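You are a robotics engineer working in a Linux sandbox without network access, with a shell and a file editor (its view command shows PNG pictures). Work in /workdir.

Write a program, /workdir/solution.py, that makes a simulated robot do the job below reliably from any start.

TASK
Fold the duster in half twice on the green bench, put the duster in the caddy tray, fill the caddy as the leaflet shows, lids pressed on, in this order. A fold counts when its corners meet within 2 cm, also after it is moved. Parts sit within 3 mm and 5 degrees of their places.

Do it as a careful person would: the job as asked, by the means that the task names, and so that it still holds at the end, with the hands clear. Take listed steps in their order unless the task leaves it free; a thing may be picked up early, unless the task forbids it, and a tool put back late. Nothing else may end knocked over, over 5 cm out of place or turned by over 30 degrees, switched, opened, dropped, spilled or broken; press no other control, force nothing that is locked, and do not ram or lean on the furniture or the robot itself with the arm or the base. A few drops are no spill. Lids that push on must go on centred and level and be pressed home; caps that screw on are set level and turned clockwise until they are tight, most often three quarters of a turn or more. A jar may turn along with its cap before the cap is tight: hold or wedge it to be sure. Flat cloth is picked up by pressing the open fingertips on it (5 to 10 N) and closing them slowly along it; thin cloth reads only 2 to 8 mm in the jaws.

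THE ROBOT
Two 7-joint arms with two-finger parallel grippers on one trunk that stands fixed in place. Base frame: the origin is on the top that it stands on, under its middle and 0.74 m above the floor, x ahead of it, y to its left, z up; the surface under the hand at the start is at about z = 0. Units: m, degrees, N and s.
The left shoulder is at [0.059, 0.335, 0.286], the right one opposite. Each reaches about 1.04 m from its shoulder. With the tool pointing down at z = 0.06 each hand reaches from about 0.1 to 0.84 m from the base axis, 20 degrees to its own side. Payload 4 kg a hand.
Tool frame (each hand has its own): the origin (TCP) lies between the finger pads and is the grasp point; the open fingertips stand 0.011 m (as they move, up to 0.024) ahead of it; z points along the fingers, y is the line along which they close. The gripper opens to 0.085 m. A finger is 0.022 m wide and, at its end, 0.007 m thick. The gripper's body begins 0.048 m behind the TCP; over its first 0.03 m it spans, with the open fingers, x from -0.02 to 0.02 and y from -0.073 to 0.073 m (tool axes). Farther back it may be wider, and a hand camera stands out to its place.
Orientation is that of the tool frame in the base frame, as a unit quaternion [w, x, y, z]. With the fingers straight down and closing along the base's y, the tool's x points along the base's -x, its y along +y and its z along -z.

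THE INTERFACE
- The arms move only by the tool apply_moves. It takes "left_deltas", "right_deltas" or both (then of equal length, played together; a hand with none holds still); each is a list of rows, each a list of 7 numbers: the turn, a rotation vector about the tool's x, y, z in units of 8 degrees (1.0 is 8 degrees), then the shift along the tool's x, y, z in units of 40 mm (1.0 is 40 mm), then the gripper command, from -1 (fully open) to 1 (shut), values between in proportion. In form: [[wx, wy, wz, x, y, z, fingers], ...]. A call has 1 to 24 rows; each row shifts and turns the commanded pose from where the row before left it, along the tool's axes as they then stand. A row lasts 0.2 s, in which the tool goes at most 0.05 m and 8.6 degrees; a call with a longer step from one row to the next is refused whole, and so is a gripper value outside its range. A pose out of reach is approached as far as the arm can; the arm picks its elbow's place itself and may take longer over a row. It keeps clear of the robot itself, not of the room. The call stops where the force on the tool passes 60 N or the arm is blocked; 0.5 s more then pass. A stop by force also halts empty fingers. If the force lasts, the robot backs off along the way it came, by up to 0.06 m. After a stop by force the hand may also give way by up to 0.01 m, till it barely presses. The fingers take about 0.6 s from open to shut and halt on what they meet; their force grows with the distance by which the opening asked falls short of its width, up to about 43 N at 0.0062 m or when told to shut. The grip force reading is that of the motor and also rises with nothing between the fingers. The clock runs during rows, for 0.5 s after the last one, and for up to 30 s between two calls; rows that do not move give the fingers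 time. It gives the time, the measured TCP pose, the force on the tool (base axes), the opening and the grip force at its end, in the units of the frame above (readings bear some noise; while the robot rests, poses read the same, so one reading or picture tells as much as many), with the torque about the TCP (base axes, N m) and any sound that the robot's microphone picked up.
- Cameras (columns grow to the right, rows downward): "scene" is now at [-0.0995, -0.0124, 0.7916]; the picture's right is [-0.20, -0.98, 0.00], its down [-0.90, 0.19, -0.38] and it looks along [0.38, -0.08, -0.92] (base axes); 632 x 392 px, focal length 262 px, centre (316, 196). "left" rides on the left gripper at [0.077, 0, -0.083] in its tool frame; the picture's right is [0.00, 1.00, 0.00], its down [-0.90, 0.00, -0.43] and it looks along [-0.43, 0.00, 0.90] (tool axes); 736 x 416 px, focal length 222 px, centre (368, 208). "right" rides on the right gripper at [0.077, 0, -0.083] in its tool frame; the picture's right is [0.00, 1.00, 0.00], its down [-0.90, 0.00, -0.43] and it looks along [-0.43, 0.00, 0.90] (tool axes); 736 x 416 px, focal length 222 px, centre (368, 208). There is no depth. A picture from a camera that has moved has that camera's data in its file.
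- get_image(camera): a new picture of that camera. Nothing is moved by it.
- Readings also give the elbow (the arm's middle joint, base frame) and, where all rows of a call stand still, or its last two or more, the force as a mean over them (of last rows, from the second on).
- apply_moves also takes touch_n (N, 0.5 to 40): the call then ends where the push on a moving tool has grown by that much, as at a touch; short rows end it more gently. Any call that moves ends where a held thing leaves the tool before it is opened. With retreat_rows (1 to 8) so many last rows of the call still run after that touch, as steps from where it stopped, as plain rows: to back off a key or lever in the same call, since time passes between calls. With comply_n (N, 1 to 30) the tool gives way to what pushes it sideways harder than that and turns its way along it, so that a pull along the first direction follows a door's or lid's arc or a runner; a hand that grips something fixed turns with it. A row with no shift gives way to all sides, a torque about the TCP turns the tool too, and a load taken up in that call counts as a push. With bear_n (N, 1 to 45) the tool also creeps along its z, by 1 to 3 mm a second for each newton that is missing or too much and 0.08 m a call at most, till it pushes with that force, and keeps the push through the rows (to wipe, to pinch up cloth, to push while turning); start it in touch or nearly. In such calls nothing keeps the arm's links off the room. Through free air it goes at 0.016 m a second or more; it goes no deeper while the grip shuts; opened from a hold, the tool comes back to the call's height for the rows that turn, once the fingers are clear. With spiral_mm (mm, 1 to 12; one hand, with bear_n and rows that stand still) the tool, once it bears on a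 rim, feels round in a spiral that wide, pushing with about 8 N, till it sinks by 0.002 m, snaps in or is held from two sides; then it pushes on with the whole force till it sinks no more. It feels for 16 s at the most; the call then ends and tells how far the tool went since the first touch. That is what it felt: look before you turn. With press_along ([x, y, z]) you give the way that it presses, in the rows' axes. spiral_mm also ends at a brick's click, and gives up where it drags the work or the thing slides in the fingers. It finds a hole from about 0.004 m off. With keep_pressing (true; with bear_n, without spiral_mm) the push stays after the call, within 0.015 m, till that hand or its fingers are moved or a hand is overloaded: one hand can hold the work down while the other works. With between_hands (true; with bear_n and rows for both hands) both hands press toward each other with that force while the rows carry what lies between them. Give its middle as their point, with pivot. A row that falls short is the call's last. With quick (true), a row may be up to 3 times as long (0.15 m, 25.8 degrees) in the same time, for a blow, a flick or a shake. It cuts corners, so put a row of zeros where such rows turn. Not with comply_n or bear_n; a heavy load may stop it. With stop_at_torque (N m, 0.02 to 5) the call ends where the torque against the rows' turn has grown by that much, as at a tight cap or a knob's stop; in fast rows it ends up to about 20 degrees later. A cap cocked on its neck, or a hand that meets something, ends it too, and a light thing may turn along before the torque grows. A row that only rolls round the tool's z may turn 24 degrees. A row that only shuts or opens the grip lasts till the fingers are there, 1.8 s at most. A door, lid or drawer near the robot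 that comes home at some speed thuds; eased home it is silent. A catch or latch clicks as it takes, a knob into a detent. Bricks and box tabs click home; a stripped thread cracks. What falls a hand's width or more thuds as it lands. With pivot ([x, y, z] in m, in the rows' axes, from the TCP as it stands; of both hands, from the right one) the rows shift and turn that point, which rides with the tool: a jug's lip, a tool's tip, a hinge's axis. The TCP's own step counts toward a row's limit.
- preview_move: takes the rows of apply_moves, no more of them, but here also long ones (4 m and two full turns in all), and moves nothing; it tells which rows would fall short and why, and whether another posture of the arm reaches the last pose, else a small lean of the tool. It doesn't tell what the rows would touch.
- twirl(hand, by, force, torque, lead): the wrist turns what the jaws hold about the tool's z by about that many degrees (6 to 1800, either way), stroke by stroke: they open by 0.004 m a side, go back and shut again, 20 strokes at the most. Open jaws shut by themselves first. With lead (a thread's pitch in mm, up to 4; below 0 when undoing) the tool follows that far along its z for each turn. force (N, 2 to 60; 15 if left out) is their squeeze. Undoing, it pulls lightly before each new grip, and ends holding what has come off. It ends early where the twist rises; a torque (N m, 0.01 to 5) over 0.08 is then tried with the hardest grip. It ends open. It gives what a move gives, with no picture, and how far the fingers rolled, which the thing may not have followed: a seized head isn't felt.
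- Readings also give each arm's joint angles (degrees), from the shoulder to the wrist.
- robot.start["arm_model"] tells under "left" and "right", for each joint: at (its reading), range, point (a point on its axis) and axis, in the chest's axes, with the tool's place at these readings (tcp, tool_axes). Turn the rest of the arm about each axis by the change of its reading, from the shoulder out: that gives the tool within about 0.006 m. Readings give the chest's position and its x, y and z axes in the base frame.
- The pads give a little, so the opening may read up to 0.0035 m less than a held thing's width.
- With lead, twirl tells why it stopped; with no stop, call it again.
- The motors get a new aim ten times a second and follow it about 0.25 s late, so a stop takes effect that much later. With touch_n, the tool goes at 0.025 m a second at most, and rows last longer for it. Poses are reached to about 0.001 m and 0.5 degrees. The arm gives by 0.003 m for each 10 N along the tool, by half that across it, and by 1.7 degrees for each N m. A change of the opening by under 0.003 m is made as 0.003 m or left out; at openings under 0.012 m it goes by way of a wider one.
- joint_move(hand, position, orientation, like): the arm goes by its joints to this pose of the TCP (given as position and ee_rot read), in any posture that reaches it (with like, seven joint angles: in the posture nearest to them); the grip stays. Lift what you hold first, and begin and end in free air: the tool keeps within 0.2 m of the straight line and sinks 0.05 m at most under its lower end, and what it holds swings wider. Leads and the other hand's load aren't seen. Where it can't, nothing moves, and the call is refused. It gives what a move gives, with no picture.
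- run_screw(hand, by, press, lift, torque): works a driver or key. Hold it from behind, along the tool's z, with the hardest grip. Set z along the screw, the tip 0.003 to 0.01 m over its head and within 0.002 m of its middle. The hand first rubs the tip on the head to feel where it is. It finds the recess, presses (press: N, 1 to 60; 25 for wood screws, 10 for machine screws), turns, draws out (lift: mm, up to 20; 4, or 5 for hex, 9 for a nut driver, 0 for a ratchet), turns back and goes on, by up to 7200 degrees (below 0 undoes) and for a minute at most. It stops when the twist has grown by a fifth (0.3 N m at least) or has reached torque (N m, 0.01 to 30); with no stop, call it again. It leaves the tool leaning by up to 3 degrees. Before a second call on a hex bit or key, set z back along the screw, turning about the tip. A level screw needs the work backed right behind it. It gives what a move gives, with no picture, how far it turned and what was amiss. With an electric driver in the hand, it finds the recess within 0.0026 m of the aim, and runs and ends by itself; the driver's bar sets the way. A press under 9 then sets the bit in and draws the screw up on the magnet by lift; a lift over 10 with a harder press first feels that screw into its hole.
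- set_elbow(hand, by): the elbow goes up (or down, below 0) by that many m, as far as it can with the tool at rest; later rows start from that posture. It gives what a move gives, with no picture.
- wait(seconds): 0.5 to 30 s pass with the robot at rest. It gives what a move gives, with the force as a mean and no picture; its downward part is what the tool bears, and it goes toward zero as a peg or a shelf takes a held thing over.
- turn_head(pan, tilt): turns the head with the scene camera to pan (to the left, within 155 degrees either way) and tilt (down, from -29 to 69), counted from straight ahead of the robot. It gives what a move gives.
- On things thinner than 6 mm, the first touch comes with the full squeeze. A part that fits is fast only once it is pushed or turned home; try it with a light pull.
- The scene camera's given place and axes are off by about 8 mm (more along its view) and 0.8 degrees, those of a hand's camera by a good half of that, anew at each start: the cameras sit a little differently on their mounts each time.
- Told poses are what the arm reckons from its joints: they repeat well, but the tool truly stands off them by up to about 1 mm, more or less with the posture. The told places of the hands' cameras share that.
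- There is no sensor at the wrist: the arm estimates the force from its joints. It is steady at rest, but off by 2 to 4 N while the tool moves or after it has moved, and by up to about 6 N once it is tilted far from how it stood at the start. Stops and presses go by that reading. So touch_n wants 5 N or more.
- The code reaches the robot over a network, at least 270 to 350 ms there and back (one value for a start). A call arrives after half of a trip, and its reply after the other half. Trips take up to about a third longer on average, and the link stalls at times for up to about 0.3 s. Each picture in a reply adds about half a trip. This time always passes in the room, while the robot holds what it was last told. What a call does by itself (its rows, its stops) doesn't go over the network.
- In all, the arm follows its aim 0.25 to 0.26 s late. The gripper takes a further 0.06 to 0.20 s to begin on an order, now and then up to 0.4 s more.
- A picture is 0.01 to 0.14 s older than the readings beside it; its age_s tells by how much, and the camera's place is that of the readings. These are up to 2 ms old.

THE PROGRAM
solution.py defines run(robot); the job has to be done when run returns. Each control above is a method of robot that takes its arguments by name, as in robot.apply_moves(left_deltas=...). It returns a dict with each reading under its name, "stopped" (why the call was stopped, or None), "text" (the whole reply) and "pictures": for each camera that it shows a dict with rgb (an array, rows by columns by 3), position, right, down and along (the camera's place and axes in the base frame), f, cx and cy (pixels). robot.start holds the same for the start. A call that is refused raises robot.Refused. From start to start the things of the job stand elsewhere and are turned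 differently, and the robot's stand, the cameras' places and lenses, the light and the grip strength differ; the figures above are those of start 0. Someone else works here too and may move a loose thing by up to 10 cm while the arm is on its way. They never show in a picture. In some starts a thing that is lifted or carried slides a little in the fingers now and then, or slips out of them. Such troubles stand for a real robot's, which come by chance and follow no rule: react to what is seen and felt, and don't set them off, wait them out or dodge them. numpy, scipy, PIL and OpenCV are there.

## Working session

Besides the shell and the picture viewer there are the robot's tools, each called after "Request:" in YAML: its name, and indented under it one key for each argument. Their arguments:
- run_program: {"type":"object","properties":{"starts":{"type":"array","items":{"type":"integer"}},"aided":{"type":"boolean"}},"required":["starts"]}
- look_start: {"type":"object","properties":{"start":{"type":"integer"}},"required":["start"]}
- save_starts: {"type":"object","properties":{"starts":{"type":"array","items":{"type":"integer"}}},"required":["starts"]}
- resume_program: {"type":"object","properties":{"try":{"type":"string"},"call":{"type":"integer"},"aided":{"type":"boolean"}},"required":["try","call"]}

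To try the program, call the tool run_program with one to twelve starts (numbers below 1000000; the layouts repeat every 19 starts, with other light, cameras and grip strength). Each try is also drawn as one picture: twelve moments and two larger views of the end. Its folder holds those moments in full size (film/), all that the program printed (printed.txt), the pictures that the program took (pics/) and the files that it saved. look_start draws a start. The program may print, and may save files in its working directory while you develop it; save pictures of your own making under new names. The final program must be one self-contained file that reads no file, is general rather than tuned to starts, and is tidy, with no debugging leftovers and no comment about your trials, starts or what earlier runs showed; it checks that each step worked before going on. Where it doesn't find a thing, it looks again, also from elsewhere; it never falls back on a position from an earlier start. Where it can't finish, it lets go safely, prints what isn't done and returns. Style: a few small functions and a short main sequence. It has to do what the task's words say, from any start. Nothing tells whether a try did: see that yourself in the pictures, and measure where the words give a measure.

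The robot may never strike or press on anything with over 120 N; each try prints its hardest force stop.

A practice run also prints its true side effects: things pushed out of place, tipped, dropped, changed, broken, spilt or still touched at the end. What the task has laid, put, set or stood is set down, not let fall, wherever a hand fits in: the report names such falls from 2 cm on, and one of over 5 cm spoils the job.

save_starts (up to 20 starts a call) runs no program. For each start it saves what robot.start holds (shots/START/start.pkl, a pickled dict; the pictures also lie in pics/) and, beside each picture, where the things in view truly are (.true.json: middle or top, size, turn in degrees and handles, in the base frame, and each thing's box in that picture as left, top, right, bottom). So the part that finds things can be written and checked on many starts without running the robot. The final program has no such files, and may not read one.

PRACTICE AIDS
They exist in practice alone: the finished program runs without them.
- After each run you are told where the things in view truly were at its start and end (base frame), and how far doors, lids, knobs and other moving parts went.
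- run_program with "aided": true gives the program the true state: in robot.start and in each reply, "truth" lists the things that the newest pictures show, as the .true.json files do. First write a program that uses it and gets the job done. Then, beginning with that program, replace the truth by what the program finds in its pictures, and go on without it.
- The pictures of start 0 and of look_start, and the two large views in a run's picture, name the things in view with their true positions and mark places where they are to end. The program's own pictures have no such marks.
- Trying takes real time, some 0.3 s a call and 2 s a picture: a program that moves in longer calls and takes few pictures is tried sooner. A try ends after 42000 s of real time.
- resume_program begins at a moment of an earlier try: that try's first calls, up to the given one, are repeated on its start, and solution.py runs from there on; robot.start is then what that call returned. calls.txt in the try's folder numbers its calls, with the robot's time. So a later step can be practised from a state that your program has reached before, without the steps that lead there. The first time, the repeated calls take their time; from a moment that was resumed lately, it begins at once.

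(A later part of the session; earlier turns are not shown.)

```bash
cd /workdir; cat dev/ears.py; echo ----; cat dev/views.py; echo ----; cat dev/rec.py; echo ---; cat dev/devlib.py
```

```text
# ears.py cols RUN_S:calls : close-up of the corner that is most out of place
import sys; sys.path.insert(0,'/workdir/dev')
from views import *
out=[]
for arg in sys.argv[2:]:
    s,cs=arg.split(':'); a,b=s.split('_'); r,L=opened(f'runs/{a}_start{b}')
    for n in map(int,cs.split(',')):
        P,d=pair(r,n); V=TopView(P,centre(P,d)); C=np.array(d['own_corners']); k=np.argmax([norm(C-q).min() for q in V.quad]); m=V.middle
        V.middle=V.quad[k]+.03*unit(m-V.quad[k]); p=min(P,key=lambda p:norm(p.camera[:3,3]-V.middle))
        im=show(V,[p],C,half=.055,scale=2.2,text=f'{b}/{n}'); out.append(im[:240,:240])
cv2.imwrite('v/a.png',grid(out,int(sys.argv[1])))
----
# calibrated overviews of recorded runs, cached: for key,P,d in views('029','030')
import sys,re,os; sys.path.insert(0,'/workdir/dev')
from t_top import *
def pair(r,n):
    I=[i for i,x in enumerate(r.shots) if x['cam']=='left' and x['call']<=n][-2:]
    d=[t for t in r.shots[I[-1]]['truth'] or [] if t['name']=='duster']
    return [r.pic(i) for i in I],(d[0] if d else None)
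def opened(run):
    r=Rec(ns,run); L=open(run+'/log.txt').read(); v=np.array(eval(re.search(r'calibrate left (\[.*?\])',L)[1]))/1000
    i=[i for i,x in enumerate(r.shots) if x['cam']=='left'][0]; p=r.pic(i)
    r.rig.mount['left']=pose(apply(r.rig.tool('left'),CAMERA)-p.camera[:3,3]),nudge(v[3:])
    return r,L
def centre(P,d): return d['centre'] if d else TopView(P,P[1].camera[:3,3]*[1,1,0]).middle
def views(*runs):
    for run in sorted(sum([glob.glob(f'/workdir/runs/{x}_start*') for x in runs],[])):
        if "calibrate left" not in open(run+"/log.txt").read(): continue
        r,L=opened(run)
        for n in map(int,re.findall(r'VIEW (\d+)',L)):
            P,d=pair(r,n); yield f"{run.split('start')[1]}/{n}",P,d
if __name__=='__main__':   # views.py RUN cols scale S:calls
    out=[]
    for arg in sys.argv[4:]:
        s,cs=arg.split(':'); r,L=opened(f'runs/{sys.argv[1]}_start{s}')
        for n in map(int,cs.split(',')):
            P,d=pair(r,n); V=TopView(P,centre(P,d)); out.append(show(V,P[1:],d and d['own_corners'],text=f'{s}/{n}'))
    k=float(sys.argv[3]); cv2.imwrite('v/a.png',cv2.resize(grid(out,int(sys.argv[2])),None,fx=k,fy=k,interpolation=cv2.INTER_AREA))
----
# recorded pictures of a run, as Picture objects
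import sys,glob,json,pickle,cv2,numpy as np; sys.path.insert(0,'/workdir/dev')
from off import load_src
from mont import mont
def calls(run):
    f=open(run+'/calls.pkl','rb'); out=[]
    try:
        while True: out.append(pickle.load(f))
    except (EOFError,pickle.UnpicklingError): return out
class Stub:
    def __init__(s,start): s.start=start
class Rec:
    def __init__(s,ns,run):
        s.ns=ns; s.run=run; s.calls=calls(run); st=s.calls[0][2]; st.setdefault('arm_model',pickle.load(open('/workdir/shots/0/start.pkl','rb'))['arm_model']); s.rig=ns['Rig'](Stub(st)); s.shots=[]; files=sorted(f for f in glob.glob(run+'/pics/*.png') if '/000_' not in f); files=files[len(files)-sum(c[0]=='get_image' for c in s.calls):]; k=0; state=st; s.truth={}
        for i,(n,kw,d) in enumerate(s.calls):
            if 'left_position' in d: state=d
            t=d.get('truth') or []; t=t['things'] if isinstance(t,dict) else t
            for x in t:
                if 'centre' in x: s.truth.setdefault((x['name'],tuple(x['centre'])),x)
            if n=='get_image': s.shots.append(dict(cam=kw['camera'],file=files[k],state=state,meta=d['cams'][kw['camera']],truth=t,call=i)); k+=1
    def pic(s,i):
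        x=s.shots[i]; s.rig.state=x['state']; return s.ns['picture_of'](s.rig,x['cam'],dict(x['meta'],rgb=cv2.imread(x['file'])[:,:,::-1]))
    def pics(s,cam): return [s.pic(i) for i,x in enumerate(s.shots) if x['cam']==cam]
    def true(s,name): return [t for t in s.truth.values() if t['name']==name]
def bgr(p,scale=1):
    im=np.clip(p.rgb[:,:,::-1]*170,0,255).astype(np.uint8)
    return cv2.resize(im,None,fx=scale,fy=scale,interpolation=cv2.INTER_CUBIC) if scale!=1 else im.copy()
def dots(im,px,col,scale=1,r=1):
    for u,v in (np.asarray(px).reshape(-1,2)+.5)*scale-.5:
        if -50<u<9000 and -50<v<9000: cv2.circle(im,(int(round(u*4)),int(round(v*4))),r*4,col,-1,cv2.LINE_AA if r>1 else 8,2)
def draw(ns,im,p,shape,frame,col=(255,0,255),scale=1,r=1):
    e=shape.edges(ns['apply'](np.linalg.inv(frame),p.camera[:3,3]))[0]; dots(im,p.project(ns['apply'](frame,e)),col,scale,r)
PAL={'green':(60,120,60),'grey':(170,170,170),'wood':(70,130,190),'amber':(0,140,255),'yellow':(0,255,255),'blue':(255,80,0),'cream':(230,255,255),'red':(0,0,255),'brown':(30,50,110),'black':(0,0,0),'metal':(255,200,200),'gold':(0,200,200)}
def classes(ns,p): 
    im=(np.einsum('chw,ck->hwk',p.chances,np.array([PAL.get(c,(0,0,0)) for c in ns['COLOURS']],np.float32))+(1-p.chance(*[c for c in ns['COLOURS'] if c in PAL]))[...,None]*[255,0,255]).clip(0,255).astype(np.uint8); return im
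def calibrated(ns,s,run=None,hands=('right',)):
    r=Rec(ns,run or f'runs/013_start{s}'); rig=r.rig; rig.room=ns['find_room']([r.pic(0)]); out={}
    for h in hands:
        I=[i for i,x in enumerate(r.shots) if x['cam']==h]
        if not run: I=I[:1]+I[2:] if h=='right' else I[1:4]
        P=[];T=[]
        for i in I: P.append(r.pic(i)); T.append(rig.tool(h))
        ns['calibrate'](rig,h,P,T,.02 if h=='right' else .002); out[h]=P
    return r,out
---
import pickle, time, sys
_T0=time.time()
_LOG=open('log.txt','w') if __name__!='__main__' else sys.stdout
def log(*a):
    print(f'[{time.time()-_T0:5.0f}]',*[np.round(x,4).tolist() if isinstance(x,(np.ndarray,np.floating,float)) else x for x in a],file=_LOG,flush=True)
class Spy:
    def __init__(s,robot):
        s._r=robot; s.start=robot.start; s.Refused=robot.Refused; s.n=0; s.truth=robot.start.get('truth'); s.f=open('calls.pkl','wb'); s.t=0
        pickle.dump(('start',{},{k:v for k,v in robot.start.items() if k!='pictures'}),s.f)
    def __getattr__(s,n):
        def f(**kw):
            s.n+=1
            r=getattr(s._r,n)(**kw)
            s.t=r.get('time_s',s.t)
            if 'truth' in r and r['pictures']: s.truth=r['truth']
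            d={k:v for k,v in r.items() if k!='pictures'}; d['cams']={c:{k:v for k,v in p.items() if k!='rgb'} for c,p in r['pictures'].items()}
            pickle.dump((n,kw,d),s.f); s.f.flush()
            if r.get('stopped') and 'as much' not in r['stopped']: log('  call',s.n,r['stopped'])
            for k,v in r.items():
                if 'sound' in k or 'heard' in k or 'out of reach' in k: log('  call',s.n,k,v)
            return r
        return f
def true_things(rig,name):
    T=rig.robot.truth; T=T['things'] if isinstance(T,dict) else T
    return [t for t in T if t['name']==name]
def true_duster(rig,cam='scene',tag=''):
    rig.robot.get_image(camera=cam); t=true_things(rig,'duster')
    if t:
        C=np.array(t[0]['own_corners']); log(tag,'call',rig.robot.n,'t',rig.robot.t,'duster',t[0]['own_corners'],t[0]['lies_open'],t[0]['top_z']); return C
def info(rig,h,tag=''):
    L=rig.state; log(tag,h,'call',rig.robot.n,'t',L['time_s'],'p',L[h+'_position'],'F',L[h+'_wrist_force'],'w',L[h+'_grip_width'],'g',L[h+'_gripper_force'],'J',L[h+'_joint angles'])
```

```bash
cd /workdir; for r in 095 096 097 098 099 100; do echo "--- $r"; python3 dev/seq.py $r | awk '{m=$1%19; if (m==1||m==12||m==16||m==18) print m": "$0}' | cut -c1-520; done
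```

```text
--- 095
--- 096
--- 097
1: 229 31:.2 P[0] !duster is not in 54:.2 P[23] 74:.32 d 94:.6 d 113:.88h-h- d 128:.9hh- T19x[20] 147:.9hh- d 166:.97hh- d 181:.96hhh- d 196:1.0hhhh 228:L2g[8,5] sk2.7 G[39,116,130,49] 262:L4g22
12: 240 34:.21 P[16] 55:.4 d 70:.5 d 85:.49 s18-[52,20] 112:.8 d 128:.88hh- d 143:.89hh- T27[64] 163:.84hh- d 177:.85-hh d 191:.87-hhh d 206:.84-hhh d 221:.88-hhh SF-[24,20] 244:.84-hh- d 259:.85-hh- s17-[24,20] 294:.8 d 312:.91hhh d 327:.91hhh d 345:.99hhh d 360:.99hhh T15x[20] 380:.95-hhh d
16: 244 31:.2 P[15] 52:.54 d 68:.69 d 84:.88hh-- d 99:.89hh- T28[72] 119:.84hhh- d 135:.88hhh- d 150:.89hhh- d 165:.91hhh- T30[69] 185:.88hhhh d 200:1.0hhhh 223:L2g[13,7] sk3.6 G[39,116,131,57] 257:L4g18
18: 246 29:.2 P[21] 51:.44 d 67:.6 d 82:.61 s15-[21,49] 111:.71 d 126:.96hh d 141:.98hh T27[24] 160:.97hhh d 174:1.0hhhh 198:L2g[7,6] sk1.5 G[39,127,129,56] 232:L4g19
--- 098
--- 099
--- 100
```

```bash
cd /workdir; cp src/85_cloth.py dev/old_85_v14.py; cp src/80_cloth_see.py dev/old_80_v12.py; cat > /tmp/t.py <<'E'
import sys; sys.path.insert(0,'/workdir/dev')
from views import *
out=[]
for run,cs in (('101_start248',(111,131,163,290)),('097_start240',(143,163,221)),('097_start244',(99,165)),('097_start229',(128,)),('101_start252',(82,)),('101_start251',(77,))):
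    r,L=opened('runs/'+run)
    for n in cs:
        P,d=pair(r,n); V=TopView(P,centre(P,d)); C=np.array(d['own_corners'])
        print(run,n,round(V.area,2),[(round(l*1000),round(norm(C-f).min()*1000)) for f,w,l in V.tucks()])
        out.append(show(V,P[1:],d['own_corners'],text=f'{run[-3:]}/{n}'))
cv2.imwrite('v/a.png',cv2.resize(grid(out,4),None,fx=.7,fy=.7,interpolation=cv2.INTER_AREA))
E
python3 /tmp/t.py
```

```text
101_start248 111 0.9 [(52, 36)]
101_start248 131 0.87 []
101_start248 163 0.91 [(55, 30)]
101_start248 290 0.91 [(52, 28)]
097_start240 143 0.9 [(26, 38), (33, 27)]
097_start240 163 0.86 []
097_start240 221 0.89 []
097_start244 99 0.91 [(28, 15), (29, 31)]
097_start244 165 0.92 [(30, 30)]
097_start229 128 0.9 [(19, 10)]
101_start252 82 0.97 [(40, 29)]
101_start251 77 0.98 [(37, 29)]
```

View /workdir/v/a.png

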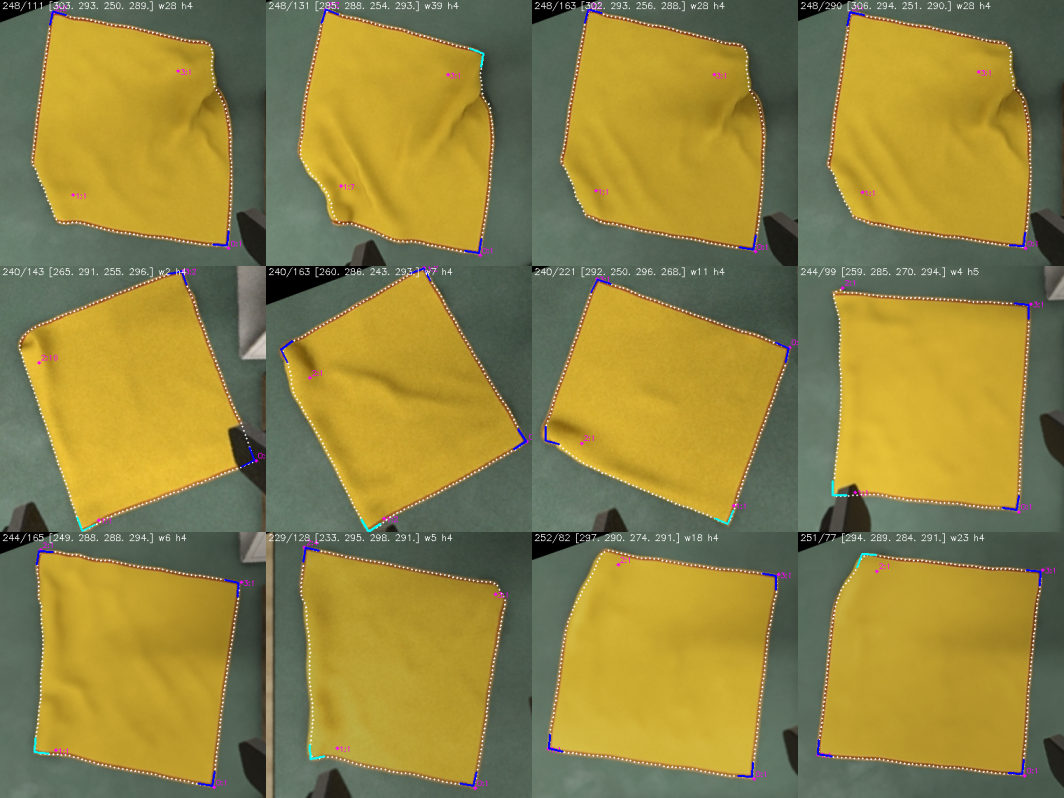

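```bash
cd /workdir; cat > /tmp/e.py <<'E'
import sys; sys.path.insert(0,'/workdir/dev')
from ed import *
swap('85_cloth', take_both_layers='''
def take_both_layers(rig, grips):
    """Pinch the doubled duster at its crease and tip that up, so that both layers rise as one ridge for the other hand.

    That hand closes without pressing, which would shift the layers against each other."""
    left, right = (apply(grips[hand], Z * fingertip(0)) for hand in HANDS)
    tipped = about(right, spun(20, unit(np.cross(left - right, Z)))) @ grips["right"]
    rig.glide({"left": [shifted(grips["left"], 0.05 * Z)]}, 0.05)
    shut_on(rig, ["right"], on_top(rig, ["right"], 7))
    rig.glide({"right": [shifted(tipped, 0.015 * Z)]}, 0.05)
    for height in (0.0045, 0.003, 0.0015):
        with suppress(Slipped):
            rig.jaws({"left": 0.06})
            rig.glide({"left": [shifted(grips["left"], height * Z)]}, 0.05)
            rig.jaws({"left": 0}, 10)
            rig.play({"left": [[0] * 6 + [1]]})
            log('ACT G' + mm([height * 10, rig.width('left') * 10, rig.width('right') * 10]))
            if rig.width("left") > 0.003:
                return
    raise Trouble("the fingers do not hold both layers of the duster")
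''', turn_out='''
def turn_out(rig, view, fold, way, length, depth):
    """Lift the duster beside a tucked corner and sweep it inward, so that the bench turns the corner out; then draw it back.

    A large flap is lifted from beyond its tip. A mere dog-ear springs open when it is pinched crosswise."""
    across = np.cross(Z, way)
    if length > 0.048:
        inset, height, sweep, back, lines = depth + 0.028, 2 * depth + 0.02, 2 * depth + 0.03, 0.03, [way, across]
    elif length > 0.022:
        inset, height, sweep, back, lines = 0.026, 0.042, 0.05, 0.075, [way, across]
    else:
        inset, height, sweep, back, lines = 0.032, 0.02, 0.012, 0.037, [across]
    spots = level(fold) - inset * way + np.outer(sorted(np.arange(-0.04, 0.041, 0.002), key=abs), across)
    spot = spots[np.argmax(view.at(view.mask, spots[:, None] + np.outer([-0.03, 0.03], across)).min(axis=1))]
    path = (0, 0), (0, height), (-0.4 * sweep, 0.55 * height), (-sweep, 0.008), (back - sweep, 0.008), (back - sweep - 0.005, 0.005)
    for line in lines if ground(rig, spot[None])[0] == 0 else ():
        with suppress(NoRoom):
            grip, *moves = holding(rig, [{"left": (spot + out * way + z * Z, facing(line), 0, 0)} for out, z in path], square=True)
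            pinch(rig, view, grip, moves)
            log(f'ACT T{length * 1000:.0f}/{depth * 1000:.0f}' + 'x' * (line is across) + mm([rig.width('left') * 10]))
            for leg in (moves[:1], moves[1:3], moves[3:]):
                carry(rig, leg, 0.05)
            smooth_out(rig, ["left"], 0 * way)
            return view.middle + 0.02 * way
    log('ACT noT')
    raise NoRoom("the tucked corner is out of reach")
''')
sub('85_cloth','''            vnote(rig, view)
        widest, idle = max''','''            vnote(rig, view)
            if view.layers:
                return view.middle
        widest, idle = max''')
sub('80_cloth','''                if 0.005 < norm(places[k] - fold) < 0.045:
                    yield fold, unit(places[k] - fold + 0.05 * square[k]), CELL * np.sum(norm(self.outline[~self.rim[1]] - fold) < 0.03)''',
'''                length, depth = CELL * np.sum(norm(self.outline[~self.rim[1]] - fold) < 0.03), norm(places[k] - fold)
                if 0.005 < depth < 0.045 + 0.015 * (length > 0.048):
                    yield fold, unit(places[k] - fold + 0.05 * square[k]), length, depth''',
'''the nearest point of its fold, the way out, and the fold's length."""''','''the nearest point of its fold, the way out, the fold's length and depth."""''',
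'''        for layers, sizes, short in ((2, (1, 1, 2, 2), 0.021), (4, (1, 1, 1, 1), 0.016)):
            if (self.waviness < 0.012 and self.hem_depth < short
                    and np.abs(np.sort(self.size) - np.multiply(sizes, SIDE / 2) - 0.003).max() < 0.014):''',
'''        for layers, sizes in ((2, (1, 1, 2, 2)), (4, (1, 1, 1, 1))):
            if (self.waviness < 0.012 and self.hem_depth < 0.02
                    and np.abs(np.sort(self.size) - np.multiply(sizes, SIDE / 2) - 0.005).max() < 0.012):''')
E
python3 /tmp/e.py; cat > /tmp/t.py <<'E'
import sys; sys.path.insert(0,'/workdir/dev')
from views import *
for run,cs in (('101_start248',(111,163,290)),('097_start240',(143,))):
    r,L=opened('runs/'+run)
    for n in cs:
        P,d=pair(r,n); V=TopView(P,centre(P,d)); C=np.array(d['own_corners'])
        print(run,n,round(V.area,2),[(round(l*1000),round(dd*1000),round(norm(C-f).min()*1000)) for f,w,l,dd in V.tucks()])
E
python3 /tmp/t.py; grep -n "def about\|def spun" -A4 src/10_geom.py; bash dev/build.sh dev/notes.py dev/exp20.py
```

```text
101_start248 111 0.9 [(52, 40, 36)]
101_start248 163 0.91 [(55, 40, 30)]
101_start248 290 0.91 [(52, 39, 28)]
097_start240 143 0.9 [(26, 41, 38), (33, 26, 27)]
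60:def spun(degrees, axis=Z):
61-    return pose((0, 0, 0), turn(axis, degrees))
62-
63-
64:def about(point, motion):
65-    return pose(point) @ motion @ pose(-point)
66-
67-
68-def apply(frame, points):
DUPLICATES ['overview', 'run']
```

```bash
cd /workdir; cat > /tmp/e.py <<'E'
import sys; sys.path.insert(0,'/workdir/dev')
from ed import *
sub('85_cloth','depth + 0.028, 2 * depth + 0.02, 2 * depth + 0.03, 0.03','depth + 0.02, 2 * depth + 0.01, 2 * depth + 0.025, 0.03',
'''            if rig.width("left") > 0.003:
                return
''','''            if rig.width("left") > 0.003:
                return carry(rig, stepped(grips, 0.02 * Z), 0.05)
''')
from rec import calls
for s,n in ((243,156),(252,298),(262,157)):
    C=calls(f'runs/105_start{s}'); print([(c[0][:5],c[2].get('left_grip_width')) for c in C[n-4:n+1]])
E
python3 /tmp/e.py;  bash dev/build.sh dev/notes.py dev/exp20.py; cat dev/dry.sh; df -h . | tail -1
```

```text
[('apply', 0.0604), ('apply', 0.006), ('apply', 0.006), ('apply', 0.006), ('get_i', None)]
[('apply', 0.0604), ('apply', 0.004), ('apply', 0.004), ('apply', 0.004), ('get_i', None)]
[('apply', 0.0596), ('apply', 0.0048), ('apply', 0.0048), ('apply', 0.0048), ('get_i', None)]
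DUPLICATES ['overview', 'run']
#!/bin/bash
cd /workdir; (python3 dev/t_dry.py ${1:-0 1 3 4 5 2} > /tmp/a.txt 2>&1 & python3 dev/t_dry.py ${2:-6 7 8 9 10 11} > /tmp/b.txt 2>&1; wait; cat /tmp/a.txt /tmp/b.txt | grep -vE "HERE|frame [0-9]|TRY" | cut -c1-700)
/dev/vda        252G  4.7G   77G   6% /
```

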